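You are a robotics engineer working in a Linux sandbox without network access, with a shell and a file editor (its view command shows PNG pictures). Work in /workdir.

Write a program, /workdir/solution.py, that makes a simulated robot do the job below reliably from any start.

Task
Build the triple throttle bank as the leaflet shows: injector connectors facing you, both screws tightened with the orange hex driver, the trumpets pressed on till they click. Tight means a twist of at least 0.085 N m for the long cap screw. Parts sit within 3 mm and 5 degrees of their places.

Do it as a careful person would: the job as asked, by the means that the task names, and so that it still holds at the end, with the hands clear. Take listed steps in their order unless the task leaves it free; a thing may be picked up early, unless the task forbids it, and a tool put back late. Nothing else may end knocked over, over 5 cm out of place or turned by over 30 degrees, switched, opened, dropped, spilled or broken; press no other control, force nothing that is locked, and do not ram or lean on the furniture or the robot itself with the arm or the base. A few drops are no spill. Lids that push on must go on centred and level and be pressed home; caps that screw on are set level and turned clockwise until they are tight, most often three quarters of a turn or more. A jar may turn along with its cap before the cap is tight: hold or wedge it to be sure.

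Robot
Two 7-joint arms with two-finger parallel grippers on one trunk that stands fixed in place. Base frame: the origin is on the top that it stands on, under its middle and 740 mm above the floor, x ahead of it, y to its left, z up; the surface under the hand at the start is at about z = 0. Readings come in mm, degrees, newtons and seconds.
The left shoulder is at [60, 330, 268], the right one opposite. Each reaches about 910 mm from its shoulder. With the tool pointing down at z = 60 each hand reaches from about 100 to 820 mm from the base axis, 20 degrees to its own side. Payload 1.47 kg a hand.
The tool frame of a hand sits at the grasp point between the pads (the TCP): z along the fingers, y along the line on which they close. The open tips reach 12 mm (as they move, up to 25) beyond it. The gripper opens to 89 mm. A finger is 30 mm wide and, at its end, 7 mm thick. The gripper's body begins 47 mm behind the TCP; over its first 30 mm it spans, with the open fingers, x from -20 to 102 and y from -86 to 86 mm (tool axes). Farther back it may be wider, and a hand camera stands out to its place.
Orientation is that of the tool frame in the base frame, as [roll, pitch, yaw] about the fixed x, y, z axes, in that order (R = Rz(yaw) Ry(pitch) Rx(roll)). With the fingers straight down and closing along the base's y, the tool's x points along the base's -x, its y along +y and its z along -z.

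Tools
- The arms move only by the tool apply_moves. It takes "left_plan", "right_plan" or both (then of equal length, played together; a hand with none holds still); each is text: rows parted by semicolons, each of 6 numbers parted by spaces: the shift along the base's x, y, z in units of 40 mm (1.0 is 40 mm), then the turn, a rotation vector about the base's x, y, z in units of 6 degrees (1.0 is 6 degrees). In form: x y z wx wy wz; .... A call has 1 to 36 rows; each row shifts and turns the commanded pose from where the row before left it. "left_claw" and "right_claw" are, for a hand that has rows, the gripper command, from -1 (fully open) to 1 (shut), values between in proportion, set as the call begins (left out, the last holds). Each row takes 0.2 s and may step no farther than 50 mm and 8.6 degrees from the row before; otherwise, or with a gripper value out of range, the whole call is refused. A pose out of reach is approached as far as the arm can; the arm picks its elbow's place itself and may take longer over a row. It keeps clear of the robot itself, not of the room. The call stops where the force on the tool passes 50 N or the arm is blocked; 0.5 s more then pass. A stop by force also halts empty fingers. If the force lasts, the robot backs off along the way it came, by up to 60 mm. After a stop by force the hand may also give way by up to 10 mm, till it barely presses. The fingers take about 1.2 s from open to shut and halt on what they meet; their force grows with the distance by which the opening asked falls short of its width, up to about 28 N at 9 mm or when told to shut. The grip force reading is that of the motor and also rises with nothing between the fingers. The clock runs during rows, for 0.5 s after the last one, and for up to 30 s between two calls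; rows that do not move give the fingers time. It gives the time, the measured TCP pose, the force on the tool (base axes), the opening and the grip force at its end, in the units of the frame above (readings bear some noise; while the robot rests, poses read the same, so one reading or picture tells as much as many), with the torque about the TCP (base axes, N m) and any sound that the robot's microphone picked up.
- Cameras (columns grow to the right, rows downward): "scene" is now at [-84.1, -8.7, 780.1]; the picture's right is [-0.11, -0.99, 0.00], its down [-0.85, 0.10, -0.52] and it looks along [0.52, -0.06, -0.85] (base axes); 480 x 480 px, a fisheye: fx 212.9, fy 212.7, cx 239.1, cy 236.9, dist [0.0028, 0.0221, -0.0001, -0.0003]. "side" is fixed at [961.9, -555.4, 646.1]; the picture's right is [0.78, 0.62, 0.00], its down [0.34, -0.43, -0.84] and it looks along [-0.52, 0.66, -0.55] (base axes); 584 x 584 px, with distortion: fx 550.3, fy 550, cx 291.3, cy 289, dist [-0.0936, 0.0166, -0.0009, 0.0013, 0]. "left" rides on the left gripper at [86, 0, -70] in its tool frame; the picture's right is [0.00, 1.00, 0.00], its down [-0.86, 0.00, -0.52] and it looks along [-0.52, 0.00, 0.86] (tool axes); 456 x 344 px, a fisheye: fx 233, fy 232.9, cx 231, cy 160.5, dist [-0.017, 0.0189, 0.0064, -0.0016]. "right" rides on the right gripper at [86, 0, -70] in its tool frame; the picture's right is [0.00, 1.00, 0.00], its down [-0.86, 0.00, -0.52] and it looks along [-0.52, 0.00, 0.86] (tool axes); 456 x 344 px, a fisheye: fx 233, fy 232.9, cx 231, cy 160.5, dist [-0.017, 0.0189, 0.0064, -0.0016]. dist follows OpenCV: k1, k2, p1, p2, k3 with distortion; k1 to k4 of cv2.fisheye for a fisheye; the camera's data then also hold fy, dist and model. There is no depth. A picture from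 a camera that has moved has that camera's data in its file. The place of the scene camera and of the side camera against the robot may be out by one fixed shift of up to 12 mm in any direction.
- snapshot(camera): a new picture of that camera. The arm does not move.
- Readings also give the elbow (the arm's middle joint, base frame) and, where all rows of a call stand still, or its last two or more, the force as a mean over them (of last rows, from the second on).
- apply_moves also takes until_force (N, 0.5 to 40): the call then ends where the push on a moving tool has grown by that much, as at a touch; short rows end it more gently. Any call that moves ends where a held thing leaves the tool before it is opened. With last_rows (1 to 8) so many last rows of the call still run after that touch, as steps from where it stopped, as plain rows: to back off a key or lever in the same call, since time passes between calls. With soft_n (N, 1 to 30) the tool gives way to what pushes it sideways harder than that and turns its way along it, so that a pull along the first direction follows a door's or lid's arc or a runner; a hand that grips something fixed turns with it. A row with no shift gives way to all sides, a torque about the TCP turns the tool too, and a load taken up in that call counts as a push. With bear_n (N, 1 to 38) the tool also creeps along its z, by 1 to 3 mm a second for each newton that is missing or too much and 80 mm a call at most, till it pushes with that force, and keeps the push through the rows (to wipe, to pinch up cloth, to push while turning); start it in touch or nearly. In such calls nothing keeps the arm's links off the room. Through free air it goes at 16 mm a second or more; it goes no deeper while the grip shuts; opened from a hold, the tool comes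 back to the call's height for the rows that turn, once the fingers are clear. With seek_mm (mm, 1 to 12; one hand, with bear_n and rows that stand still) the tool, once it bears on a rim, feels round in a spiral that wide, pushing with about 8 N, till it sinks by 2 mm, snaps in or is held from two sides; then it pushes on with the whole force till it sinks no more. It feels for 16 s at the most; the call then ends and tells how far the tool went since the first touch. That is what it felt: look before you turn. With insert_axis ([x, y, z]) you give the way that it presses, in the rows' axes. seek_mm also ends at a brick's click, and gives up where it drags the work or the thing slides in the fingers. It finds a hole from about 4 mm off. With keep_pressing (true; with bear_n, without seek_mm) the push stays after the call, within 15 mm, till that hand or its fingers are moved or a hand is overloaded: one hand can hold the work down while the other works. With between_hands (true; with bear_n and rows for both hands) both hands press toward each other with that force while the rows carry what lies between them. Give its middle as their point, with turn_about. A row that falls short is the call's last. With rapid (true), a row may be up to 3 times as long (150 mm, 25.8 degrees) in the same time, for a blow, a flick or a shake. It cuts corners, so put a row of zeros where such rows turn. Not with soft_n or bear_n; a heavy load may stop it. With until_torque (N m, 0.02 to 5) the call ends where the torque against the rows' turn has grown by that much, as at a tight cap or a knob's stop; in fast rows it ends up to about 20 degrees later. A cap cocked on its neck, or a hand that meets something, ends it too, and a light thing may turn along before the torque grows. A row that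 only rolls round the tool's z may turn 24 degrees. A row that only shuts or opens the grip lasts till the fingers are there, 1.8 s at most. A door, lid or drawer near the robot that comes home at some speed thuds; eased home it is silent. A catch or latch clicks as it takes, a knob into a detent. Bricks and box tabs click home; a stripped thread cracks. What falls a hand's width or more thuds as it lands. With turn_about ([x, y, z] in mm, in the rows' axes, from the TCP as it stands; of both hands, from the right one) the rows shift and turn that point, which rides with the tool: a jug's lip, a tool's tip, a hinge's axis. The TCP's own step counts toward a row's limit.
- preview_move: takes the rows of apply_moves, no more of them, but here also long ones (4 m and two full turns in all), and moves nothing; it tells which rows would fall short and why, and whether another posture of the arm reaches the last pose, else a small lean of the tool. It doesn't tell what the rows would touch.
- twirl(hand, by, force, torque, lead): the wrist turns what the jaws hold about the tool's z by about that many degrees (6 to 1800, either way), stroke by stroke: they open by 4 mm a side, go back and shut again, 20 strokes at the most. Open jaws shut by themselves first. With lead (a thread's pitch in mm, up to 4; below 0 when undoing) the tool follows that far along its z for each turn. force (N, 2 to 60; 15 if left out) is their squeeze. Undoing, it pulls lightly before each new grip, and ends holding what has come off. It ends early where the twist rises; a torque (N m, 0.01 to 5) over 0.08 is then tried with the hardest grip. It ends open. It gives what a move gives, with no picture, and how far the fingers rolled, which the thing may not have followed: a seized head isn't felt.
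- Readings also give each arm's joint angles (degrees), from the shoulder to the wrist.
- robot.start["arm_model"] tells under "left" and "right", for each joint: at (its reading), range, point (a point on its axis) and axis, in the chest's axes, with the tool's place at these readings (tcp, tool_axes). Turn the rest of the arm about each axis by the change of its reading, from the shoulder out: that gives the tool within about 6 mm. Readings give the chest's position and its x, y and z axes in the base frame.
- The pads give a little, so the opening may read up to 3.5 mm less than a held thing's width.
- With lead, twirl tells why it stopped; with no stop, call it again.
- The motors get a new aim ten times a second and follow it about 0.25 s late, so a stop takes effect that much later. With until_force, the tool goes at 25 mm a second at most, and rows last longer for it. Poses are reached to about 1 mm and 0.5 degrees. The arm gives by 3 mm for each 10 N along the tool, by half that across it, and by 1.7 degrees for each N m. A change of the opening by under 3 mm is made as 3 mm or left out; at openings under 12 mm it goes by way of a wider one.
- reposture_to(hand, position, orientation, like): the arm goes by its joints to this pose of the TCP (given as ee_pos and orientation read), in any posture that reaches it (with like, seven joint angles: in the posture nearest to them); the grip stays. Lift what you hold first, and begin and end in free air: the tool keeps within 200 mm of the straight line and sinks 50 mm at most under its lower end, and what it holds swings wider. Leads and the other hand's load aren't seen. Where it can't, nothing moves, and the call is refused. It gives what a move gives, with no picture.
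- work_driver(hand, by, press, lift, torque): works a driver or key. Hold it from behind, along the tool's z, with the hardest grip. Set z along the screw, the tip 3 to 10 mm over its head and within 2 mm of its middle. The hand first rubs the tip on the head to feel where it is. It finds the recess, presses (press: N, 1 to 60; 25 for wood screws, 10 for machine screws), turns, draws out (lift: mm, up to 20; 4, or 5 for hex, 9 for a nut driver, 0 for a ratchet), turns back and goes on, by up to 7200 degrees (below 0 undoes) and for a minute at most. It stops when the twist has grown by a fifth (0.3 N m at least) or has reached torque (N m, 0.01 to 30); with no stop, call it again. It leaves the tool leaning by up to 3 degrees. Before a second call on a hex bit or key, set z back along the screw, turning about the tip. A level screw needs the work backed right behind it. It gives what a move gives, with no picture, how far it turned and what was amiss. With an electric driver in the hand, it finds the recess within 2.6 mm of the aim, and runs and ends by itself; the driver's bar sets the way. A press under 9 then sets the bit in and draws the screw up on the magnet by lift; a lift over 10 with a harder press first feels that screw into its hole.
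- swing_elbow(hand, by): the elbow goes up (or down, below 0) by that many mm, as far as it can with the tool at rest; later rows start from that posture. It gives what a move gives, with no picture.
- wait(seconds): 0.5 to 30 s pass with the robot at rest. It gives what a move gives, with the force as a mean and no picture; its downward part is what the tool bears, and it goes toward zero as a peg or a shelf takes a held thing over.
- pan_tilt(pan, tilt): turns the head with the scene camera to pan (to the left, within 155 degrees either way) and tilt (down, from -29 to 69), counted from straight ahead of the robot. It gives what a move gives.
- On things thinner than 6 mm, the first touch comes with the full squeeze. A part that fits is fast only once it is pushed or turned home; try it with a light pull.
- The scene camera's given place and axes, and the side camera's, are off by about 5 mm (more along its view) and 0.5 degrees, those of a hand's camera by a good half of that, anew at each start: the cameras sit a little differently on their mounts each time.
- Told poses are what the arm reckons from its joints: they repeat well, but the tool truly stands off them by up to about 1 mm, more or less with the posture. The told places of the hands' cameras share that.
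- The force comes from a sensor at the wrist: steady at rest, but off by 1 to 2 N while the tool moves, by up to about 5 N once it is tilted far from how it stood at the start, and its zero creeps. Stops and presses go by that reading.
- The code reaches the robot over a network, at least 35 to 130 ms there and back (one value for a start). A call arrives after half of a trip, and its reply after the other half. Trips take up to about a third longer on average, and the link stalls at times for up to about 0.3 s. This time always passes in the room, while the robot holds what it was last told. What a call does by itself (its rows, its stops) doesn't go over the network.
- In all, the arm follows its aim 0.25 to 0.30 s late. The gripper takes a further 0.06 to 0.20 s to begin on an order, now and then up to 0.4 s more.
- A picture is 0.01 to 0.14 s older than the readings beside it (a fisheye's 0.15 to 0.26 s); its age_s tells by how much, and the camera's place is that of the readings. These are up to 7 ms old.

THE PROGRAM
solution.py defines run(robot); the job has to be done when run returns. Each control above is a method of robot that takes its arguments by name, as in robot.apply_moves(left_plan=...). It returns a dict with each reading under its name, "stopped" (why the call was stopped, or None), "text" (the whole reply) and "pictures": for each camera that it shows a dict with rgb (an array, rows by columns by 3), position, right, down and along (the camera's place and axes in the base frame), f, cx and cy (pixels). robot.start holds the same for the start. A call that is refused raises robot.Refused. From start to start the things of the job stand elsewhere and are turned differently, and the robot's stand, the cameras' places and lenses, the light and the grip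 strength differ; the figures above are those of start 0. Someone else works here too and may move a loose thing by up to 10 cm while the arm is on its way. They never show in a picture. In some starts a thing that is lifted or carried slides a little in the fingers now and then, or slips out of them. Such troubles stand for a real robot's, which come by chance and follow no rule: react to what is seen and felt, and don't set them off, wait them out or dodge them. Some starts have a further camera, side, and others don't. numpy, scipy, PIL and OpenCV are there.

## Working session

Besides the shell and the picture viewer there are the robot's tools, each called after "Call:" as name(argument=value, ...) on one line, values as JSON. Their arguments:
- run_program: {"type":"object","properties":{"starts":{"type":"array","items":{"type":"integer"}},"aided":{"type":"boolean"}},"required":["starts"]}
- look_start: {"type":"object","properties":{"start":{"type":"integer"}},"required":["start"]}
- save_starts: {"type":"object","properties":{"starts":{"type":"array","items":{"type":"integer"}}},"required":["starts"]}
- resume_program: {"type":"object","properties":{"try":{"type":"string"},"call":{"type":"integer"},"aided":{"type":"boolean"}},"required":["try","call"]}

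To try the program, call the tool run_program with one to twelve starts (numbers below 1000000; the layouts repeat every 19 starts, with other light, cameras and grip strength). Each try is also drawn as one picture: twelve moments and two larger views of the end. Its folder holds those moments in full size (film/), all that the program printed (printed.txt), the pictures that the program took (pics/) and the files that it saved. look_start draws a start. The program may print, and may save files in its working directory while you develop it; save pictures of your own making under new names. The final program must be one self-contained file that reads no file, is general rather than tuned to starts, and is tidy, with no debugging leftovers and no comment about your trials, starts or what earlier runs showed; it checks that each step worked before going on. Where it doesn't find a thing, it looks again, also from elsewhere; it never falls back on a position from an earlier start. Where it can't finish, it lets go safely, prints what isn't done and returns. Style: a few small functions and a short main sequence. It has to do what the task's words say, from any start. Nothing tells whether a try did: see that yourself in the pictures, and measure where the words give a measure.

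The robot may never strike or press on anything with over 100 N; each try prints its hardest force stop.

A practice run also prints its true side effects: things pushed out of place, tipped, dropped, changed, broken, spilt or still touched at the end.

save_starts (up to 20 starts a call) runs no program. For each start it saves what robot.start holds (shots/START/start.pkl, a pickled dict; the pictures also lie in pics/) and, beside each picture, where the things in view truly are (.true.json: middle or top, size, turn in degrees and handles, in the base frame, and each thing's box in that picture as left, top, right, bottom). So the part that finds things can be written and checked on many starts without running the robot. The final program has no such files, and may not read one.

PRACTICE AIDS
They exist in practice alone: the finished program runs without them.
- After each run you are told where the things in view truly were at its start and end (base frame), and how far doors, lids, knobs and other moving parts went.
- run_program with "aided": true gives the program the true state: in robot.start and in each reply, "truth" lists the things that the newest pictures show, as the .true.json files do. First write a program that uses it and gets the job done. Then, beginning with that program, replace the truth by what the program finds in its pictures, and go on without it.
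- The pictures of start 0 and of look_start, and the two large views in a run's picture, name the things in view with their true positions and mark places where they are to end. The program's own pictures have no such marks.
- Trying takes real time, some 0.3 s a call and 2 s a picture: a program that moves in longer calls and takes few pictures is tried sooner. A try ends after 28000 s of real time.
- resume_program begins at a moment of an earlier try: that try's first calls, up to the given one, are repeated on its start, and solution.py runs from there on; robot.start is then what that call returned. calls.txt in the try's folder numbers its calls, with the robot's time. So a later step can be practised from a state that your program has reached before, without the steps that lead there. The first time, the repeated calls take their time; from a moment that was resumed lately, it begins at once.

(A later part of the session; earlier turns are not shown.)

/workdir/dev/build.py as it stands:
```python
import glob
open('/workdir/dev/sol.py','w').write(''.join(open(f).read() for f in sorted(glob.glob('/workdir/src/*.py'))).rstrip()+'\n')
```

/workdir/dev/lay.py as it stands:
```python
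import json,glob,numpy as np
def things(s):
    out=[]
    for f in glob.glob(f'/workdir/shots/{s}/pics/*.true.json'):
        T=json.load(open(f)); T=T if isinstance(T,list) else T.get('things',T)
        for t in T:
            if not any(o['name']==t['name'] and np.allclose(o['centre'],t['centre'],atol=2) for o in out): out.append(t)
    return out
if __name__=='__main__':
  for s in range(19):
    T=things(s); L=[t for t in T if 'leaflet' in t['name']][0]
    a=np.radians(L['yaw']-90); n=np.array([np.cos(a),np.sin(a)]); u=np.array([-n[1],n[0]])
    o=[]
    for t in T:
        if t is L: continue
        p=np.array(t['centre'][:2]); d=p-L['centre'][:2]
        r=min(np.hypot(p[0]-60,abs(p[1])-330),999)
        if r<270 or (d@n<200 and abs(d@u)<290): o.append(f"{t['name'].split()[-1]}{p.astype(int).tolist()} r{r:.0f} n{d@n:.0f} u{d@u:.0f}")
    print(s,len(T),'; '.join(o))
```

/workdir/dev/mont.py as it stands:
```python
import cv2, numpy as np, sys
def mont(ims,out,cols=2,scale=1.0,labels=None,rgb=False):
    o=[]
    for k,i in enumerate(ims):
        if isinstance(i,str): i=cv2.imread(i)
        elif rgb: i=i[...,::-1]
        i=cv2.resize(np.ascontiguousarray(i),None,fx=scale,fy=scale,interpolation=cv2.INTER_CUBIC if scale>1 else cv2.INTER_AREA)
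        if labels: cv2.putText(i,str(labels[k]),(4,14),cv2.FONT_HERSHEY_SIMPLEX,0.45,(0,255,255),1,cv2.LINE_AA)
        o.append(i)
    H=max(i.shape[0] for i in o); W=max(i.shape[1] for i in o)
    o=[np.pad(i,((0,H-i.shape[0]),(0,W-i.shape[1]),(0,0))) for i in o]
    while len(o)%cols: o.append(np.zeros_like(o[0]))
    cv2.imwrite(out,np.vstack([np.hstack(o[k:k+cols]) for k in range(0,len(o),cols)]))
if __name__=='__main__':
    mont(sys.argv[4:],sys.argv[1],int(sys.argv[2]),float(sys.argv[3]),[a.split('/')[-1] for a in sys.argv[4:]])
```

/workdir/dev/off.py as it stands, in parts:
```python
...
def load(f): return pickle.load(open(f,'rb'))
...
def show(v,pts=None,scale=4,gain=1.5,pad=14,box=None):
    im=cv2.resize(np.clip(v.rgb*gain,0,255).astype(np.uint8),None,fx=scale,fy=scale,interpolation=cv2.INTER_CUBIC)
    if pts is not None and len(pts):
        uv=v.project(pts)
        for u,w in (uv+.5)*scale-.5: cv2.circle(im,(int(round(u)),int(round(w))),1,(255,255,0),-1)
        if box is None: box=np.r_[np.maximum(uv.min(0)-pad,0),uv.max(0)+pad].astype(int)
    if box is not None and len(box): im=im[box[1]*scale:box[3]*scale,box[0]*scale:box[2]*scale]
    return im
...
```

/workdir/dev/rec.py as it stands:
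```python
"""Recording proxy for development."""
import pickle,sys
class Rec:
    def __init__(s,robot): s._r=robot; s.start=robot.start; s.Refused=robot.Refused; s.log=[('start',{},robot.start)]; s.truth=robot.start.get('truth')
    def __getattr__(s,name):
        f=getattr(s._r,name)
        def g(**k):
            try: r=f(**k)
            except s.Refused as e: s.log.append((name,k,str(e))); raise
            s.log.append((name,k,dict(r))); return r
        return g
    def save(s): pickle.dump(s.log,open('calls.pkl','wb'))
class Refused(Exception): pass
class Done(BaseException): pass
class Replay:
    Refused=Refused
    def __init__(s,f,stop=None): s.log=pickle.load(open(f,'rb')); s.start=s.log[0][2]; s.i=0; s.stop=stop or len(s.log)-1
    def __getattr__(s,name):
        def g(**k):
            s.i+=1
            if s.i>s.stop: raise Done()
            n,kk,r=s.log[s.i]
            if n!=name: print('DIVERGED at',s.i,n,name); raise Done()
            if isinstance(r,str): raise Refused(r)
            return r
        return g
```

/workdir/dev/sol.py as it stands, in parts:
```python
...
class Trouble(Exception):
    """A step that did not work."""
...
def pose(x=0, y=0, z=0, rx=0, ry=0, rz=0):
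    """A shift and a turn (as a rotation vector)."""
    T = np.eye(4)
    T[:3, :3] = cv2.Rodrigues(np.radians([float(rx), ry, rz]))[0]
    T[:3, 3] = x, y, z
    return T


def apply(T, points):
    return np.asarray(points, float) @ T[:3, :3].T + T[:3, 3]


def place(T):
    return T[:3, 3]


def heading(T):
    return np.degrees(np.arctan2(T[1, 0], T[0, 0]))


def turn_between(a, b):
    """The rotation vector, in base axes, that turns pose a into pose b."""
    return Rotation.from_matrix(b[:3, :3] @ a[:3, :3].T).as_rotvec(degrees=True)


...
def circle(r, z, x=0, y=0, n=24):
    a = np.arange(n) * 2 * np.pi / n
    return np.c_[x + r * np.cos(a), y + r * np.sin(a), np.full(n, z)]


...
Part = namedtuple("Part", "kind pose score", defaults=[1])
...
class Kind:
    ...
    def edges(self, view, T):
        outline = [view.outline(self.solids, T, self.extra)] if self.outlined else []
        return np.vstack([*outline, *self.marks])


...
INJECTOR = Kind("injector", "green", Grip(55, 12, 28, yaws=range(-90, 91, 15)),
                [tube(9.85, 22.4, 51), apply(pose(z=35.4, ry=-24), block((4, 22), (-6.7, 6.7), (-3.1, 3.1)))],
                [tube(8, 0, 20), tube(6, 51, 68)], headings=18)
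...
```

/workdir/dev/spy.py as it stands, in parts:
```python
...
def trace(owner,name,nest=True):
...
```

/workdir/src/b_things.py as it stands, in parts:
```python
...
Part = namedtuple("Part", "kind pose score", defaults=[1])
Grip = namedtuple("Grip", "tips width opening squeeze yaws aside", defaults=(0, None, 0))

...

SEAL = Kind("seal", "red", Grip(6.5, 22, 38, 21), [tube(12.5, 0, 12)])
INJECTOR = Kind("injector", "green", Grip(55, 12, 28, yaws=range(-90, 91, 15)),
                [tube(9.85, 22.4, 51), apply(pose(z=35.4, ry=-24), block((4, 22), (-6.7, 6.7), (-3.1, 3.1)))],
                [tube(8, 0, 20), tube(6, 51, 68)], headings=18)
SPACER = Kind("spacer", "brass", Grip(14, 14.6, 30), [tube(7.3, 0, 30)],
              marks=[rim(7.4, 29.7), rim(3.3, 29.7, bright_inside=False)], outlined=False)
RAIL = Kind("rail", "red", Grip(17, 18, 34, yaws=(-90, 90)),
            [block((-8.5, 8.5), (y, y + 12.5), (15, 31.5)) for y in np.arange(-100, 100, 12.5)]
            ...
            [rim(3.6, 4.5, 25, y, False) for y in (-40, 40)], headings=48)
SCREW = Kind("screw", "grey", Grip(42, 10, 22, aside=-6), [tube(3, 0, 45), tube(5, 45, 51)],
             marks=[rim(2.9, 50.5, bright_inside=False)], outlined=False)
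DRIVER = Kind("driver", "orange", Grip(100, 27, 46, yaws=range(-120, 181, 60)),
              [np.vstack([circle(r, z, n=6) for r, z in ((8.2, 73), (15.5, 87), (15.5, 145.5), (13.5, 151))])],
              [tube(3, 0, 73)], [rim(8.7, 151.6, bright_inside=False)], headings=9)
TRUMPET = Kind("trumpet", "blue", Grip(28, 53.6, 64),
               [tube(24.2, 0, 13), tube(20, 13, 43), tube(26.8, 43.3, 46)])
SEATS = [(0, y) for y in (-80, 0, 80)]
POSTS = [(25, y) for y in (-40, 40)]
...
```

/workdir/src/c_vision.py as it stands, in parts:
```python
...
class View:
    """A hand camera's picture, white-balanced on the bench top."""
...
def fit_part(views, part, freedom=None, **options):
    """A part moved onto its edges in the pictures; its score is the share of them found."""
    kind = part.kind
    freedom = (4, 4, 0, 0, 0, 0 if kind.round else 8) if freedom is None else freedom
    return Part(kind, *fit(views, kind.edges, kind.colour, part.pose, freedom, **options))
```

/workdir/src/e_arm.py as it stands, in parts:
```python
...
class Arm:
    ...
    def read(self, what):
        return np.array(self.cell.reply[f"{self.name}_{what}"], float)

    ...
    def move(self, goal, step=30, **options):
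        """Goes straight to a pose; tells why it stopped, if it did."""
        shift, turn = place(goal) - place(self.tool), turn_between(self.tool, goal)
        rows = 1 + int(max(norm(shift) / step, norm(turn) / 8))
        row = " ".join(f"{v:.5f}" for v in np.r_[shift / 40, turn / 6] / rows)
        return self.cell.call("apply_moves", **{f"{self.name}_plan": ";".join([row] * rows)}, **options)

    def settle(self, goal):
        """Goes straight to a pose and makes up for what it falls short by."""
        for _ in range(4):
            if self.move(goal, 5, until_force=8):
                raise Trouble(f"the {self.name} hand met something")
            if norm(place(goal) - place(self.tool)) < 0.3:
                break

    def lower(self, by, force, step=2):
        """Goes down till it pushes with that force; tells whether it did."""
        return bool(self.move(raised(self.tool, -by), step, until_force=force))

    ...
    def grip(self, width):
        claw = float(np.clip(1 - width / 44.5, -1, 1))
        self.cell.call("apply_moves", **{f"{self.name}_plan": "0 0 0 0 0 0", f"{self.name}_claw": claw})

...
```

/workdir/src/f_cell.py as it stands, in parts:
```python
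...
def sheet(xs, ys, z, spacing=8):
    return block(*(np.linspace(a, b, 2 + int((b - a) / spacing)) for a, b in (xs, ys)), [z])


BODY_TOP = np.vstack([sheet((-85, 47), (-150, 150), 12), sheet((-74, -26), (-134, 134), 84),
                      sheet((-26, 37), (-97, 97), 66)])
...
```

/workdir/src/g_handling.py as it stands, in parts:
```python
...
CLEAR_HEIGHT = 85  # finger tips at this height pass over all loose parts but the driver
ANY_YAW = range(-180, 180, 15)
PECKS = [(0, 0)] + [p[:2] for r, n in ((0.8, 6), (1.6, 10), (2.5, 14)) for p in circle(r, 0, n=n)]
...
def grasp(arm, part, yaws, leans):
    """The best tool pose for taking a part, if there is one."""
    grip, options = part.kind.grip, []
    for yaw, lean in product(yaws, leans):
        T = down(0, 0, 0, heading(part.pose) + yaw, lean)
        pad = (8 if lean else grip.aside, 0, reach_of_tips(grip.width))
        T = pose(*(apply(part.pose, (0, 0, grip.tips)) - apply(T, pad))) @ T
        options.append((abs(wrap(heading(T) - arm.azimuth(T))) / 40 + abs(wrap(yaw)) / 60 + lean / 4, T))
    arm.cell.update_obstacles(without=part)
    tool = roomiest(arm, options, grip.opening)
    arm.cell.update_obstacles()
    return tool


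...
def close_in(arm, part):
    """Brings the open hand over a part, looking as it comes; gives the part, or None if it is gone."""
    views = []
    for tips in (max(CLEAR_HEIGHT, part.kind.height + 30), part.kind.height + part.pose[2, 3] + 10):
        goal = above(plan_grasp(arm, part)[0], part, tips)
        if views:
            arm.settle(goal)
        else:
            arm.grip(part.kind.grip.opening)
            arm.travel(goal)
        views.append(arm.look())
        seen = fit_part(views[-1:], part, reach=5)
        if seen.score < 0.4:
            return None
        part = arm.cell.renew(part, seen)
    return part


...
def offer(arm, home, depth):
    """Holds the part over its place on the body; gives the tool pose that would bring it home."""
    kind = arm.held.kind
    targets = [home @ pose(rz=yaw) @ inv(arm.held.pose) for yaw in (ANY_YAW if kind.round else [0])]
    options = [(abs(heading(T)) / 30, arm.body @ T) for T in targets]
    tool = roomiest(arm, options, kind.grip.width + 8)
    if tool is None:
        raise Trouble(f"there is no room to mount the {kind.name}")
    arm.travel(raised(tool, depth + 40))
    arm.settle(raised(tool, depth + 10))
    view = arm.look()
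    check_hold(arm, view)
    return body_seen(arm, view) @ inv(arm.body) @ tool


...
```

```bash
cd /workdir && d=$(ls -d runs/* | tail -1); grep -n "fetch" $d/trace.txt | head -30; sed -n '/fetch/,$p' $d/trace.txt | head -90 | cut -c1-200
```

```text
65:> fetch  seal
98:< fetch right
> fetch  seal
  > sight right seal[598.6 -99.2 0.0 h0.0] s0.58
    #58 78s repos r [599.2 -100.8 166.8 h14.9] F [0.1 0.1 0.1] w 88.8  
    #60 look TRUE seal [599.0, -99.0, 6.0] y42.0 t0
    = fit_part () seal[598.5 -99.5 0.0 h0.0] s0.70 -> seal[598.6 -99.5 -0.0 h-0.0] s1.00
  < sight seal[598.6 -99.5 -0.0 h-0.0] s1.00
  > close_in right seal[598.6 -99.5 -0.0 h-0.0] s1.00
    #61 82s apply r [599.1 -100.0 167.4 h14.9] F [ 0.2  0.1 -0.1] w 38.0 {'right_claw': 0.1460674157303371} 
    #62 83s repos r [598.9 -99.8 110.5 h14.9] F [0.1 0.2 0.1] w 38.0  
    #64 look TRUE seal [599.0, -99.0, 6.0] y42.0 t0
    = fit_part () seal[598.6 -99.5 -0.0 h-0.0] s1.00 -> seal[598.7 -99.6 -0.0 h0.0] s1.00
    #65 88s apply r [598.3 -99.7 46.2 h14.9] F [ 0.3 -0.1 -0.1] w 38.0 {'until_force': 8} 
    #66 88s apply r [599.6 -100.0 47.0 h15.4 t0.4] F [ 0.4 -0.1  0.2] w 38.0 {'until_force': 8} 
    #67 89s apply r [598.4 -99.7 47.2 h14.9] F [0.3 0.2 0.3] w 38.0 {'until_force': 8} 
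    #68 90s apply r [598.4 -99.6 47.2 h14.9] F [0.4 0.  0.1] w 38.0 {'until_force': 8} 
    #70 look TRUE seal [599.0, -99.0, 6.0] y42.0 t0
    = fit_part () seal[598.7 -99.6 -0.0 h0.0] s1.00 -> seal[598.9 -99.8 -0.0 h-0.0] s1.00
  < close_in seal[598.9 -99.8 -0.0 h-0.0] s1.00
  > take right seal[598.9 -99.8 -0.0 h-0.0] s1.00
    #71 92s apply r [599.6 -99.6 47.3 h14.9] F [0.1 0.2 0.1] w 38.0 {'until_force': 8} 
    #72 93s apply r [598.5 -99.2 47.2 h14.9] F [0.2 0.1 0.2] w 38.0 {'until_force': 8} 
    #73 94s apply r [599.0 -99.7 46.8 h15.4 t0.4] F [0.3 0.2 0. ] w 38.0 {'until_force': 8} 
    #74 95s apply r [598.9 -99.7 47.1 h14.9] F [0.1 0.1 0.6] w 38.0 {'until_force': 8} 
    #75 97s apply r [598.8 -99.8 31.9 h14.9] F [0. 0. 0.] w 38.0 {'until_force': 8} 
    #76 98s apply r [599.0 -99.8 31.9 h14.9 t0.4] F [0.2 0.1 0. ] w 38.0 {'until_force': 8} 
    #77 98s apply r [599.0 -99.9 30.8 h14.9] F [0.  0.  0.2] w 38.0 {'until_force': 8} 
    #78 99s apply r [598.9 -99.8 32.0 h15.4] F [0. 0. 0.] w 38.0 {'until_force': 8} 
    #79 101s apply r [599.0 -99.8 32.1 h15.4] F [0.1 0.1 0.5] w 22.0 {'right_claw': 0.5280898876404494} 
    #81 look TRUE seal [599.0, -99.0, 6.0] y41.0 t0
    = fit_part () seal[598.9 -99.8 -0.0 h-0.0] s1.00 -> seal[599.0 -100.1 -0.0 h-0.0] s0.97
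    #82 104s apply r [599.0 -99.9 41.8 h15.4] F [ 0.2  0.3 -0.3] w 22.0  
    #83 105s apply r [598.6 -99.6 111.3 h15.4] F [0.  0.3 0. ] w 22.0  
  < take True
< fetch right
> offer right [0.0 -80.0 45.0 h0.0] 4
  ! offer there is no room to mount the seal
Traceback (most recent call last):
  File "/workdir/dev/spy.py", line 58, in guarded
    try: fn(rec)
         ~~^^^^^
  File "solution.py", line 6, in job
    for at in sol.SEATS: sol.fit_seal(c,at)
                         ~~~~~~~~~~~~^^^^^^
  File "/workdir/dev/sol.py", line 958, in fit_seal
    tool = offer(arm, pose(*at, 45), 4)
  File "/workdir/dev/spy.py", line 23, in g
    try: r=f(*a,**k)
           ~^^^^^^^^
  File "/workdir/dev/sol.py", line 927, in offer
    raise Trouble(f"there is no room to mount the {kind.name}")
sol.Trouble: there is no room to mount the seal
```

```bash
cd /workdir && cat > dev/t14.py <<'E'
from off import *
L=load('/workdir/runs/015_start4/calls.pkl')
cmd=np.zeros(6)
for i in range(62,84):
    n,k,r=L[i]
    if n=='apply_moves':
        cmd+=np.array([[float(x) for x in row.split()] for row in k['right_plan'].split(';')]).sum(0)*[40,40,40,6,6,6]
    print(i,n[:5],cmd,r['right_ee_pos'],r['right_orientation'],r['right_joint angles'])
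E
python3 dev/t14.py
```

```text
62 repos [0. 0. 0. 0. 0. 0.] [598.6, -99.4, 110.3] [180.0, -0.1, 14.9] [29.3, 29.3, -7.2, 97.4, 4.4, 53.5, 5.5]
63 wait [0. 0. 0. 0. 0. 0.] [598.5, -99.5, 110.3] [180.0, -0.1, 14.9] [29.3, 29.2, -7.2, 97.5, 4.4, 53.4, 5.5]Traceback (most recent call last):
  File "/workdir/dev/t14.py", line 8, in <module>
    print(i,n[:5],cmd,r['right_ee_pos'],r['right_orientation'],r['right_joint angles'])
                      ~^^^^^^^^^^^^^^^^
KeyError: 'right_ee_pos'
```

```bash
cd /workdir && sed -i "s/    print(i,n/    if n!='snapshot': print(i,n/" dev/t14.py && python3 dev/t14.py
```

```text
62 repos [0. 0. 0. 0. 0. 0.] [598.6, -99.4, 110.3] [180.0, -0.1, 14.9] [29.3, 29.3, -7.2, 97.4, 4.4, 53.5, 5.5]
63 wait [0. 0. 0. 0. 0. 0.] [598.5, -99.5, 110.3] [180.0, -0.1, 14.9] [29.3, 29.2, -7.2, 97.5, 4.4, 53.4, 5.5]
65 apply [ -0.09   0.31 -63.52  -0.03   0.1    0.1 ] [598.0, -99.3, 46.0] [180.0, -0.1, 14.9] [28.7, 35.2, -6.3, 99.6, 5.1, 45.4, 5.0]
66 apply [  0.32   0.41 -62.74  -0.05   0.19   0.2 ] [599.3, -99.6, 46.8] [-179.8, 0.4, 15.4] [28.3, 35.4, -6.1, 98.8, 5.3, 46.3, 4.3]
67 apply [ -0.56   0.82 -62.75  -0.14  -0.25  -0.2 ] [598.1, -99.3, 47.0] [180.0, -0.1, 14.9] [28.7, 35.0, -6.3, 99.6, 5.1, 45.6, 5.1]
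68 apply [ -0.25   0.92 -62.97  -0.17  -0.15  -0.1 ] [598.1, -99.2, 47.0] [180.0, -0.1, 14.9] [28.7, 35.0, -6.3, 99.6, 5.1, 45.6, 5.1]
69 wait [ -0.25   0.92 -62.97  -0.17  -0.15  -0.1 ] [598.1, -99.2, 47.0] [180.0, -0.1, 14.9] [28.7, 35.0, -6.3, 99.6, 5.1, 45.6, 5.1]
71 apply [  0.27   0.79 -62.97  -0.19  -0.05   0.  ] [599.3, -99.2, 47.1] [180.0, -0.1, 14.9] [28.6, 35.2, -6.3, 99.3, 5.1, 45.7, 5.0]
72 apply [ -0.41   0.65 -63.07  -0.22   0.04   0.1 ] [598.2, -98.8, 47.0] [180.0, -0.1, 14.9] [28.7, 35.0, -6.3, 99.6, 5.1, 45.5, 5.1]
73 apply [  0.01   0.12 -63.07  -0.24   0.14   0.2 ] [598.7, -99.3, 46.6] [179.6, 0.2, 15.4] [28.9, 35.3, -6.5, 99.1, 4.6, 46.0, 5.0]
74 apply [ -0.08   0.09 -62.67   0.2    0.05  -0.2 ] [598.6, -99.3, 46.9] [-180.0, -0.1, 14.9] [28.6, 35.1, -6.3, 99.5, 5.1, 45.5, 5.0]
75 apply [ -0.06   0.05 -78.29   0.17   0.15  -0.1 ] [598.5, -99.4, 31.7] [-180.0, -0.1, 14.9] [28.5, 36.7, -6.1, 99.6, 5.2, 43.8, 4.9]
76 apply [  0.06   0.12 -78.7    0.14   0.25   0.  ] [598.7, -99.4, 31.7] [-179.7, 0.3, 14.9] [28.2, 37.0, -5.9, 99.1, 5.5, 44.5, 4.6]
77 apply [ -0.02   0.19 -79.12  -0.07  -0.12   0.1 ] [598.7, -99.5, 30.6] [180.0, -0.1, 14.9] [28.5, 36.8, -6.1, 99.7, 5.2, 43.7, 4.9]
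78 apply [ -0.1    0.35 -78.43  -0.09  -0.02   0.2 ] [598.6, -99.4, 31.8] [180.0, -0.1, 15.4] [28.4, 36.7, -6.0, 99.7, 5.1, 43.8, 4.5]
79 apply [ -0.1    0.35 -78.43  -0.09  -0.02   0.2 ] [598.7, -99.4, 31.9] [180.0, -0.1, 15.4] [28.4, 36.7, -6.0, 99.7, 5.1, 43.8, 4.5]
80 wait [ -0.1    0.35 -78.43  -0.09  -0.02   0.2 ] [598.7, -99.4, 31.9] [180.0, -0.1, 15.4] [28.4, 36.7, -6.0, 99.7, 5.1, 43.8, 4.5]
82 apply [ -0.1    0.35 -68.43  -0.09  -0.02   0.2 ] [598.7, -99.5, 41.6] [180.0, -0.1, 15.4] [28.4, 35.6, -6.0, 99.6, 5.0, 44.9, 4.6]
83 apply [-0.1   0.35  1.57 -0.09 -0.02  0.2 ] [598.3, -99.2, 111.1] [180.0, -0.1, 15.4] [28.6, 29.0, -6.4, 97.6, 3.8, 53.5, 5.4]
```

```bash
cd /workdir && python3 - <<'E'
import re
s=open('src/e_arm.py').read()
s=s.replace('''        rows = 1 + int(''','''        turn[abs(turn) < 0.3] = 0
        rows = 1 + int(''')
a=s.index('    def settle(');b=s.index('    def lower(')
s=s[:a]+'''    def settle(self, goal):
        """Goes gently to a pose and makes up for what it falls short by."""
        for _ in range(4):
            error = place(goal) - place(self.tool)
            if norm(error * (1, 1, 0.3)) < 0.42 and norm(turn_between(self.tool, goal)) < 0.6:
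                return
            if self.move(goal, 5, until_force=8):
                raise Trouble(f"the {self.name} hand met something")

'''+s[b:]
open('src/e_arm.py','w').write(s)
s=open('src/f_cell.py').read()
a=s.index('BODY_TOP =');b=s.index('WHEEL =')
s=s[:a]+'''BODY_TOP = np.vstack([sheet((-85, 47), (-150, 150), 12), sheet((-74, -26), (-134, 134), 84)]
                     + [circle(16.6, 49, *at) for at in SEATS] + [circle(11.6, 66, *at) for at in POSTS]
                     + [sheet((-26, x), (y - 4, y + 4), 58) for x, y in POSTS])
'''+s[b:]
open('src/f_cell.py','w').write(s)
s=open('src/b_things.py').read()
s=s.replace('"tips width opening squeeze yaws aside"','"tips width squeeze yaws aside"')
for a,b in (('6.5, 22, 38, 21','6.5, 22, 21'),('55, 12, 28,','55, 12,'),('14, 14.6, 30','14, 14.6'),('17, 18, 34,','17, 18,'),('42, 10, 22,','42, 10,'),('100, 27, 46,','100, 27,'),('28, 53.6, 64','28, 53.6')):
    assert a in s; s=s.replace(a,b)
open('src/b_things.py','w').write(s)
s=open('src/g_handling.py').read()
s=s.replace('ANY_YAW =','TAKE_GAP, RELEASE_GAP = 16, 9  # how much wider than a part the fingers open\nANY_YAW =',1)
s=s.replace('''    arm.grip(part.kind.grip.opening)
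    arm.held = None''','''    arm.grip(part.kind.grip.width + RELEASE_GAP)
    arm.held = None''')
s=s.replace('kind.grip.width + 8','kind.grip.width + RELEASE_GAP').replace('grip.opening','grip.width + TAKE_GAP')
open('src/g_handling.py','w').write(s)
E
python3 dev/build.py
cat > dev/tr.sh <<'E'
#!/bin/bash
# usage: tr.sh [run] pattern-from nlines
d=$(ls -d /workdir/runs/${1}* | tail -1); sed -n "/$2/,\$p" $d/trace.txt | head -${3:-80} | sed "s/{'until_force': \([0-9]*\)}/uf\1/; s/{'[a-z]*_claw': \(.\{4\}\)[0-9]*}/claw\1/" | cut -c1-${4:-190}
E
chmod +x dev/tr.sh
```

```text
(no output)
```

Call:
run_program(starts=[4], aided=true)

```text
start 4: the program ran to its end; ended at 431 s after 348 calls; force stops 0; side effects: none; picture: runs/016_start4/film.png
truly, at the start (base frame, mm): seat seal middle [599.0, -99.0, 6.0], turned 42.0 degrees; rail injector middle [447.0, -211.0, 34.0], turned 135.0 degrees; seat seal middle [575.0, -480.0, 6.0], turned 2.0 degrees; rail injector middle [333.0, -167.0, 34.0], turned 47.0 degrees; seat seal middle [566.0, -172.0, 6.0], turned -50.0 degrees; rail injector middle [476.0, -459.0, 34.0], turned 70.0 degrees; rail spacer middle [542.0, -32.0, 15.0], turned -157.0 degrees; rail spacer middle [526.0, -317.0, 15.0], turned -35.0 degrees; fuel rail middle [574.0, 114.0, 16.0], turned 88.0 degrees; long cap screw middle [490.0, 203.0, 30.0], turned 90.0 degrees; long cap screw middle [490.0, 247.0, 30.0], turned 90.0 degrees; intake trumpet middle [372.0, 252.0, 23.0], turned -99.0 degrees; intake trumpet middle [563.0, 434.0, 23.0], turned -134.0 degrees; intake trumpet middle [424.0, 331.0, 23.0], turned -167.0 degrees; triple bank leaflet middle [185.0, -23.0, 133.0], turned 88.0 degrees; large hex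 driver middle [570.0, 325.0, 80.0], turned 90.0 degrees
truly, at the end (base frame, mm): seat seal middle [450.0, -105.0, 51.0], turned 27.0 degrees; rail injector middle [456.0, -105.0, 70.0], turned 91.0 degrees; seat seal middle [450.0, 55.0, 51.0], turned 0.0 degrees; rail injector middle [458.0, -25.0, 69.0], turned 85.0 degrees; seat seal middle [450.0, -25.0, 51.0], turned -80.0 degrees; rail injector middle [457.0, 55.0, 69.0], turned 91.0 degrees; rail spacer middle [475.0, -65.0, 75.0], turned 174.0 degrees; rail spacer middle [475.0, 15.0, 75.0], turned -36.0 degrees; fuel rail middle [574.0, 114.0, 16.0], turned 88.0 degrees; long cap screw middle [490.0, 203.0, 30.0], turned 90.0 degrees; long cap screw middle [490.0, 247.0, 30.0], turned 90.0 degrees; intake trumpet middle [372.0, 252.0, 23.0], turned -99.0 degrees; intake trumpet middle [563.0, 434.0, 23.0], turned -134.0 degrees; intake trumpet middle [424.0, 331.0, 23.0], turned -167.0 degrees; triple bank leaflet middle [185.0, -23.0, 133.0], turned 88.0 degrees; large hex driver middle [570.0, 325.0, 80.0], turned 90.0 degrees
56.55609043497876
56.15697316506269
54.253950977639015
```

```bash
cd /workdir && dev/tr.sh 016 offer 50
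```

```text
> offer right [0.0 -80.0 45.0 h0.0] 4
  #78 102s repos r [450.1 -106.0 120.9 h0.1] F [ 0.2 -0.2 -0.4] w 22.0  
  #79 104s apply r [450.7 -105.9 89.8 h0.1] F [0.4 0.3 0.1] w 22.0 uf8 
  #80 105s apply r [450.7 -106.0 90.5 h0.1] F [0.4 0.1 0.3] w 22.0 uf8 
  #81 106s apply r [449.6 -105.7 90.6 h0.2] F [0.3 0.1 0.1] w 22.0 uf8 
  #82 107s apply r [450.7 -106.3 90.6 h0.1] F [0.2 0.1 0.3] w 22.0 uf8 
  #84 look TRUE seal [451.0, -105.0, 65.0] y26.0 t0
  = fit_part () seal[450.3 -106.8 59.2 h-14.9] s1.00 -> seal[447.5 -106.6 55.8 h-14.9 t2.0] s0.90
  = fit_body () [450.0 -26.2 0.0 h-0.0] -> ([449.9 -25.8 0.0 h-0.1] 0.78)
< offer [450.2 -105.3 76.4 h-0.1]
> feel_in right [450.2 -105.3 76.4 h-0.1] 4 9 4
  #85 110s apply r [449.8 -104.9 82.0 h0.2] F [0.2 0.1 0.2] w 22.0 uf8 
  #86 110s apply r [450.8 -105.2 83.2 h0.1] F [ 0.2 -0.1 -0.1] w 22.0 uf8 
  #87 111s apply r [449.6 -105.1 83.0 h0.2] F [ 0.3  0.1 -0.1] w 22.0 uf8 
  #88 112s apply r [449.7 -105.1 83.1 h0.1] F [0.4 0.1 0.1] w 22.0 uf8 
  #89 114s apply r [450.9 -105.1 78.3 h0.1] F [ 1.4  0.5 -1.6] w 22.0 uf4 {'stopped': "stopped in row 6 (right hand): the force on the tool changed by as much as was asked; the commanded pos
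> let_go right 14
  #90 115s apply r [450.0 -104.9 79.1 h0.1] F [ 0.1 -0.1  0.3] w 30.8 claw0.30 
  #91 116s apply r [450.4 -105.1 93.2 h0.2] F [-0.1  0.2 -0.3] w 30.8  
< let_go seal[450.6 -105.6 46.9 h-14.9] s1.00
> press right 14 57 28
  #92 118s apply r [450.5 -105.3 93.0 h0.1] F [ 0.3 -0.1 -0.4] w 13.7 claw0.68 
  #93 122s apply r [449.9 -104.0 81.5 h0.4 t0.4] F [-1.9 -0.1  4.8] w 14.0 uf28 {'stopped': "stopped in row 19 (right hand): the force on the tool changed by as much as was asked; the comman
  #94 123s apply r [450.2 -105.8 109.5 h-0.1] F [ 0.2 -0.1  0. ] w 13.7  
< press 56.56
> fetch  seal
  > sight right seal[565.4 -172.5 0.0 h0.0] s0.64
    #95 125s repos r [566.2 -173.3 166.7 h15.1 t0.3] F [0.1 0.2 0.1] w 13.7  
    #97 look TRUE seal [566.0, -172.0, 6.0] y-50.0 t0
    = fit_part () seal[565.1 -172.4 0.0 h0.0] s0.70 -> seal[565.3 -172.4 -0.0 h-0.0] s1.00
  < sight seal[565.3 -172.4 -0.0 h-0.0] s1.00
  > close_in right seal[565.3 -172.4 -0.0 h-0.0] s1.00
    #98 128s apply r [565.9 -173.0 166.7 h15.1 t0.3] F [ 0.2  0.1 -0.1] w 37.6 claw0.14 
    #99 129s repos r [565.3 -172.9 110.0 h15.1] F [0.4 0.1 0.1] w 37.6  
    #101 look TRUE seal [566.0, -172.0, 6.0] y-50.0 t0
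    = fit_part () seal[565.3 -172.4 -0.0 h-0.0] s1.00 -> seal[565.5 -172.5 -0.0 h-0.0] s1.00
    #102 134s apply r [565.3 -172.9 46.0 h15.1] F [0.4 0.1 0.3] w 37.6 uf8 
    #103 134s apply r [565.3 -172.8 47.7 h15.1] F [ 0.3 -0.1  0.3] w 37.6 uf8 
    #104 135s apply r [565.3 -171.7 46.1 h15.1] F [0.4 0.  0.1] w 37.6 uf8 
    #105 136s apply r [566.1 -173.3 47.6 h15.1] F [0.5 0.1 0.4] w 37.6 uf8 
    #107 look TRUE seal [566.0, -172.0, 6.0] y-50.0 t0
    = fit_part () seal[565.5 -172.5 -0.0 h-0.0] s1.00 -> seal[565.6 -172.9 -0.0 h-0.0] s1.00
  < close_in seal[565.6 -172.9 -0.0 h-0.0] s1.00
  > take right seal[565.6 -172.9 -0.0 h-0.0] s1.00
    #108 138s apply r [565.1 -172.9 47.4 h15.1] F [0.5 0.1 0.2] w 37.6 uf8 
    #109 139s apply r [566.2 -173.3 47.5 h15.1] F [0.4 0.  0.1] w 37.6 uf8 
    #110 140s apply r [565.1 -171.9 47.4 h15.1] F [0.5 0.  0.2] w 37.6 uf8 
    #111 141s apply r [565.8 -173.0 47.3 h15.1] F [0.3 0.3 0.3] w 37.6 uf8 
    #112 142s apply r [565.5 -172.7 31.0 h15.1] F [0.5 0.  0.3] w 37.6 uf8 
    #113 144s apply r [565.5 -172.7 31.2 h15.1] F [ 0.5 -0.3  0.8] w 22.0 claw0.52 
```

```bash
cd /workdir && cat > dev/t14.py <<'E'
from off import *
L=load('/workdir/runs/016_start4/calls.pkl')
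cmd=None; rows=[]
for i,(n,k,r) in enumerate(L):
    if n=='reposture_to' and k['hand']=='right': cmd=np.array(k['position']); rows.append([i,99,99,99,*(np.array(r['right_ee_pos'])-cmd),*cmd])
    if n=='apply_moves' and 'right_plan' in k:
        d=np.array([[float(x) for x in row.split()] for row in k['right_plan'].split(';')]).sum(0)[:3]*40
        if r['stopped']: cmd=None
        if cmd is not None:
            cmd=cmd+d
            if abs(d).max()>0: rows.append([i,*d,*(np.array(r['right_ee_pos'])-cmd),*cmd])
rows=np.array(rows)
print(rows[8:60])
for nm,m in (('repos',rows[:,1]==99),('big',(rows[:,1]!=99)&(abs(rows[:,3])>3)),('small',(abs(rows[:,3])<3))): print(nm,m.sum(),rows[m,4:7].mean(0),rows[m,4:7].std(0))
E
python3 dev/t14.py; grep -n "fit_part () injector\|TRUE injector" runs/016_start4/trace.txt | cut -c1-150
```

```text
[[  26.     99.     99.     99.     -0.18   -0.03    0.15  387.88   63.13  118.75]
 [  29.     99.     99.     99.     -0.6    -0.9    -0.2   420.   -470.    320.  ]
 [  58.     99.     99.     99.      0.27   -1.6    -0.36  598.43  -98.8   166.96]
 [  62.     99.     99.     99.      0.32    0.44    0.04  598.68  -99.34  109.96]
 [  65.     -0.41   -0.44  -63.27   -0.06    0.68   -0.69  598.26  -99.78   46.69]
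 [  66.      0.29   -0.24    0.83    0.14    0.43   -0.31  598.56 -100.03   47.51]
 [  69.      0.06    0.44    0.     -0.02   -0.01   -0.51  598.62  -99.59   47.51]
 [  70.      0.06    0.44    0.      0.23    0.85   -0.31  598.67  -99.15   47.51]
 [  71.     -0.24   -0.86   -0.2     0.37    0.52   -0.21  598.43 -100.02   47.31]
 [  72.     -0.14    0.34  -15.76    0.71    0.48   -0.25  598.29  -99.68   31.55]
 [  76.      0.      0.     10.      0.31    0.28   -0.25  598.29  -99.68   41.55]
 [  77.      0.      0.     70.      0.51   -0.02   -0.65  598.29  -99.68  111.55]
 [  78.     99.     99.     99.     -0.53    0.14    0.38  450.33 -105.74  120.42]
 [  79.      0.22    0.3   -30.5    -0.14   -0.06   -0.22  450.54 -105.44   89.92]
 [  80.     -0.38    0.2     0.6     0.24   -0.36   -0.12  450.16 -105.24   90.52]
 [  81.     -0.38    0.3    -0.1    -0.48   -0.36    0.08  449.78 -104.94   90.42]
 [  82.      0.72    0.     -0.2    -0.09   -0.96    0.28  450.49 -104.94   90.22]
 [  85.     -0.45    0.99   -7.7    -0.54   -0.56   -0.62  450.04 -103.94   82.52]
 [  86.      0.35   -0.41    0.9     0.11   -0.45   -0.32  450.39 -104.35   83.42]
 [  87.     -0.65   -0.11   -0.3    -0.44   -0.24   -0.22  449.74 -104.46   83.12]
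 [  88.      0.55   -0.21   -0.1    -0.89   -0.03   -0.02  450.29 -104.67   83.02]
 [  95.     99.     99.     99.      0.52   -0.36   -0.36  565.38 -172.54  166.96]
 [  99.     99.     99.     99.     -0.27   -0.07   -0.06  565.27 -172.43  109.96]
 [ 102.      0.04    0.53  -63.06   -0.31   -0.6    -1.    565.31 -171.9    46.9 ]
 [ 103.      0.14    0.43    0.94   -0.45   -0.92   -0.24  565.45 -171.48   47.84]
 [ 104.      0.14    0.33   -0.76   -0.6    -0.15   -1.08  565.6  -171.15   47.08]
 [ 105.      0.14   -0.77    0.84    0.06   -0.98   -0.41  565.74 -171.92   47.91]
 [ 108.     -0.4     0.34    0.     -0.54   -0.92   -0.61  565.34 -171.58   47.91]
 [ 109.      0.5     0.04    0.      0.06   -1.37   -0.51  565.84 -171.53   47.91]
 [ 110.     -0.6     0.44   -0.1    -0.44   -0.41   -0.51  565.24 -171.09   47.81]
 [ 111.      0.5    -0.96    0.     -0.24   -0.56   -0.61  565.74 -172.04   47.81]
 [ 112.     -0.2     0.14  -15.88   -0.34   -0.4    -1.04  565.54 -171.9    31.94]
 [ 116.      0.      0.     10.     -0.44   -0.6    -1.04  565.54 -171.9    41.94]
 [ 117.      0.      0.     70.     -0.74   -1.2    -0.54  565.54 -171.9   111.94]
 [ 118.     99.     99.     99.      0.04    0.52   -0.04  450.26  -25.62  120.24]
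 [ 119.     -0.37   -0.11  -30.1     0.01    0.24    0.16  449.89  -25.74   90.14]
 [ 122.      0.18    0.38   -7.28    0.03   -0.25    0.05  450.07  -25.35   82.85]
 [ 129.     99.     99.     99.     -0.33   -0.39   -0.3   449.93  -25.91  150.  ]
 [ 130.     99.     99.     99.      0.57   -0.25   -0.06  573.63 -480.15  166.96]
 [ 134.     99.     99.     99.      0.08   -0.59   -0.26  574.32 -480.41  109.96]
 [ 137.     -0.43    0.41  -63.37    0.42   -0.2    -0.69  573.88 -480.     46.59]
 [ 140.     -0.22   -0.29  -14.86    0.63   -0.41   -0.53  573.67 -480.29   31.73]
 [ 144.      0.      0.     10.      0.33   -0.11   -0.33  573.67 -480.29   41.73]
 [ 145.      0.      0.     70.      0.43   -0.01   -0.73  573.67 -480.29  111.73]
 [ 146.     99.     99.     99.      0.58    0.41    0.5   574.42 -480.71  150.  ]
 [ 147.     99.     99.     99.     -0.58    0.07    0.4   450.58   54.83  150.  ]
 [ 148.     99.     99.     99.      0.42    0.57   -0.13  450.58   54.83  120.13]
 [ 149.     -0.73   -0.16  -30.     -0.15    0.54   -0.43  449.85   54.66   90.13]
 [ 150.      0.57    0.04    0.3     0.28   -0.1    -0.63  450.42   54.7    90.43]
 [ 151.     -0.43    0.64    0.2    -0.18    0.46    0.17  449.98   55.34   90.63]
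 [ 152.      0.47   -0.56   -0.8     0.25   -0.37   -0.53  450.45   54.77   89.83]
 [ 155.     -0.24    0.45   -6.9    -0.21   -0.22   -0.03  450.21   55.22   82.93]]
repos 40 [ 0.05 -0.06  0.09] [0.45 0.6  0.37]
big 54 [0.15 0.07 0.1 ] [0.37 0.41 0.73]
small 62 [0.17 0.01 0.04] [0.39 0.53 0.47]
220:    #164 look TRUE injector [447.0, -211.0, 34.0] y135.0 t0
221:    = fit_part () injector[443.0 -216.1 -0.0 h45.0] s0.39 -> injector[440.3 -217.4 0.0 h44.0] s0.82
226:    #168 look TRUE injector [447.0, -211.0, 34.0] y135.0 t0
227:    = fit_part () injector[440.3 -217.4 0.0 h44.0] s0.82 -> injector[441.2 -217.2 0.0 h44.0] s0.87
230:    #172 look TRUE injector [447.0, -211.0, 34.0] y135.0 t0
231:    = fit_part () injector[441.2 -217.2 0.0 h44.0] s0.87 -> injector[441.6 -217.1 0.0 h44.0] s0.89
237:    #177 look TRUE injector [447.0, -211.0, 34.0] y135.0 t0
238:    = fit_part () injector[441.6 -217.1 0.0 h44.0] s0.89 -> injector[441.9 -216.8 0.0 h43.5] s0.83
250:  #187 look TRUE seal [450.0, -105.0, 52.0] y26.0 t3 TRUE injector [457.0, -105.0, 100.0] y91.0 t0
251:  = fit_part () injector[450.2 -106.5 66.0 h-0.1] s0.83 -> injector[449.2 -106.4 66.1 h-0.1 t1.2] s0.82
267:    #197 look TRUE injector [333.0, -167.0, 34.0] y47.0 t0
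268:    = fit_part () injector[330.9 -160.9 -0.0 h-57.0] s0.38 -> injector[327.3 -162.8 0.0 h-42.5] s0.89
273:    #201 look TRUE injector [333.0, -167.0, 34.0] y47.0 t0
274:    = fit_part () injector[327.3 -162.8 0.0 h-42.5] s0.89 -> injector[327.7 -163.3 -0.0 h-39.9] s0.98
277:    #205 look TRUE injector [333.0, -167.0, 34.0] y47.0 t0
278:    = fit_part () injector[327.7 -163.3 -0.0 h-39.9] s0.98 -> injector[327.7 -163.1 -0.0 h-40.4] s0.87
286:    #212 look TRUE injector [333.0, -167.0, 34.0] y47.0 t1
287:    = fit_part () injector[327.7 -163.1 -0.0 h-40.4] s0.87 -> injector[327.9 -163.6 -0.0 h-38.9] s0.75
298:  #221 look TRUE injector [457.0, -26.0, 101.0] y86.0 t1 TRUE seal [450.0, -25.0, 51.0] y-80.0 t2
299:  = fit_part () injector[450.3 -26.6 67.4 h-0.2] s0.75 -> injector[450.3 -26.2 67.7 h-0.2] s0.77
316:    #232 look TRUE injector [476.0, -459.0, 34.0] y70.0 t0
317:    = fit_part () injector[469.0 -457.0 -0.0 h-17.0] s0.36 -> injector[468.6 -456.3 0.0 h-20.3] s0.82
322:    #236 look TRUE injector [476.0, -459.0, 34.0] y70.0 t0
323:    = fit_part () injector[468.6 -456.3 0.0 h-20.3] s0.82 -> injector[469.3 -456.6 0.0 h-20.1] s0.91
327:    #241 look TRUE injector [476.0, -459.0, 34.0] y70.0 t0
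328:    = fit_part () injector[469.3 -456.6 0.0 h-20.1] s0.91 -> injector[469.3 -456.7 0.0 h-20.7] s0.90
333:    #245 look TRUE injector [476.0, -459.0, 34.0] y70.0 t0
334:    = fit_part () injector[469.3 -456.7 0.0 h-20.7] s0.90 -> injector[469.6 -456.9 -0.0 h-20.8] s0.87
345:  #254 look TRUE seal [450.0, 55.0, 51.0] y0.0 t1 TRUE injector [457.0, 54.0, 101.0] y91.0 t0
346:  = fit_part () injector[450.0 53.4 66.4 h0.2] s0.87 -> injector[447.7 53.0 64.5 h0.2 t2.8] s1.00
393:  #288 look TRUE injector [456.0, -105.0, 70.0] y91.0 t1 TRUE injector [458.0, -25.0, 69.0] y85.0 t0 TRUE spacer [474.0, -66.0, 91.0] y174.0 t0
443:  #324 look TRUE injector [458.0, -25.0, 69.0] y85.0 t0 TRUE spacer [476.0, 15.0, 91.0] y-35.0 t0
```

```bash
cd /workdir && cat >> dev/off.py <<'E'
import glob,functools
@functools.lru_cache(4)
def runlog(run):
    d=sorted(glob.glob(f'/workdir/runs/{run}*'))[-1]
    return load(d+'/calls.pkl'),load(d+'/cell.pkl')
def view_at(run,i):
    L,c=runlog(run); h=L[i][1]['camera']; a=c.arms[h=='left']
    j=i
    while h+'_ee_pos' not in L[j][2]: j-=1
    c.reply=L[j][2]; return View(L[i][2]['pictures'][h],a)
def truth_at(run,i,name,near=None):
    L,c=runlog(run); v=view_at(run,i); near=place(v.tool)[:2] if near is None else near
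    return min([t for t in L[i][2]['truth'] if name in t['name']],key=lambda t:norm(np.array(t['centre'][:2])-near))
def overlay(v,p,scale=5,**k): return show(v,apply(p.pose,p.kind.edges(v,p.pose).mean(1)),scale,**k)
E
cat > dev/t14.py <<'E'
from off import *
ims=[]
for i in (164,168,172,177,197,201,205,212,232,236,241,245):
    v=view_at('016',i); t=truth_at('016',i,'injector'); h=t['yaw']-90
    T=pose(*t['centre'][:2],rz=h)@pose(-7)
    p=fit_part([v],Part(INJECTOR,T)); print(i,'rel yaw',round(heading(v.tool)-h),'err',round(heading(p.pose)-h,1),place(p.pose)-place(T),round(p.score,2))
    ims.append(overlay(v,p,4))
mont(ims,'/workdir/my/a.png',4,1.0,rgb=True)
E
python3 dev/t14.py; grep -c "uf6\|until_force': 6" runs/016_start4/trace.txt; grep -A8 "> feel_in" runs/016_start4/trace.txt | grep "until_force': [46]" | cut -c1-120; grep -m1 -o "stopped in row.*" runs/016_start4/trace.txt
```

```text
164 rel yaw -19 err -1.2 [-1.67 -1.41  0.  ] 0.85
168 rel yaw -16 err -1.1 [-0.85 -1.2   0.  ] 0.87
172 rel yaw -16 err -0.9 [-0.43 -1.13  0.  ] 0.89
177 rel yaw -16 err -1.6 [-0.16 -0.74 -0.  ] 0.83
197 rel yaw 73 err 1.9 [-0.82 -0.81  0.  ] 0.86
201 rel yaw 76 err 3.0 [-0.17 -1.02 -0.  ] 0.96
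205 rel yaw 63 err 2.7 [-0.18 -0.86  0.  ] 0.87
212 rel yaw 63 err 3.6 [ 0.01 -1.39 -0.  ] 0.75
232 rel yaw -6 err -0.1 [-0.92  0.32  0.  ] 0.86
236 rel yaw 0 err -0.2 [-0.17 -0.03  0.  ] 0.91
241 rel yaw 0 err -0.6 [-0.15 -0.14 -0.  ] 0.9
245 rel yaw -1 err -0.7 [ 0.43 -0.42 -0.  ] 0.9
10
  #89 114s apply r [450.9 -105.1 78.3 h0.1] F [ 1.4  0.5 -1.6] w 22.0 {'until_force': 4} {'stopped': "stopped in row 6 (
  #123 156s apply r [450.4 -25.8 78.5 h-14.7] F [ 0.9  0.2 -0.6] w 22.0 {'until_force': 4} {'stopped': "stopped in row 6
  #156 199s apply r [451.0 55.0 77.7 h-14.9] F [ 2.   0.7 -1.9] w 21.6 {'until_force': 4} {'stopped': "stopped in row 6 
  #192 247s apply r [449.0 -105.4 115.3 h-14.7 t0.4] F [ 0.8 -1.3  4.3] w 11.6 {'until_force': 6} 
  #223 283s apply r [450.8 -25.4 133.5 h58.4] F [ 0.1 -0.3  0.2] w 12.0 {'until_force': 6} {'stopped': "stopped in row 9
  #227 290s apply r [450.8 -26.1 114.4 h58.4] F [-0.4 -0.1  1.4] w 12.0 {'until_force': 6} 
  #256 328s apply r [450.1 53.8 115.3 h0.2] F [0.5 0.9 0.3] w 12.0 {'until_force': 6} 
  #293 369s apply r [475.2 -65.9 99.0 h30.0] F [-0.2 -0.1  2.2] w 14.4 {'until_force': 6} 
  #328 408s apply r [476.8 14.6 103.1 h-0.3] F [ 0.  -0.2 -0.4] w 14.4 {'until_force': 6} {'stopped': "stopped in row 6 
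  #331 412s apply r [477.8 14.9 104.2 h-0.3] F [ 0.1 -0.3  0.3] w 14.4 {'until_force': 6} {'stopped': "stopped in row 6 
stopped in row 6 (right hand): the force on the tool changed by as much as was asked; the commanded pose now lies on the row's line, as far along as the tool got"}
```

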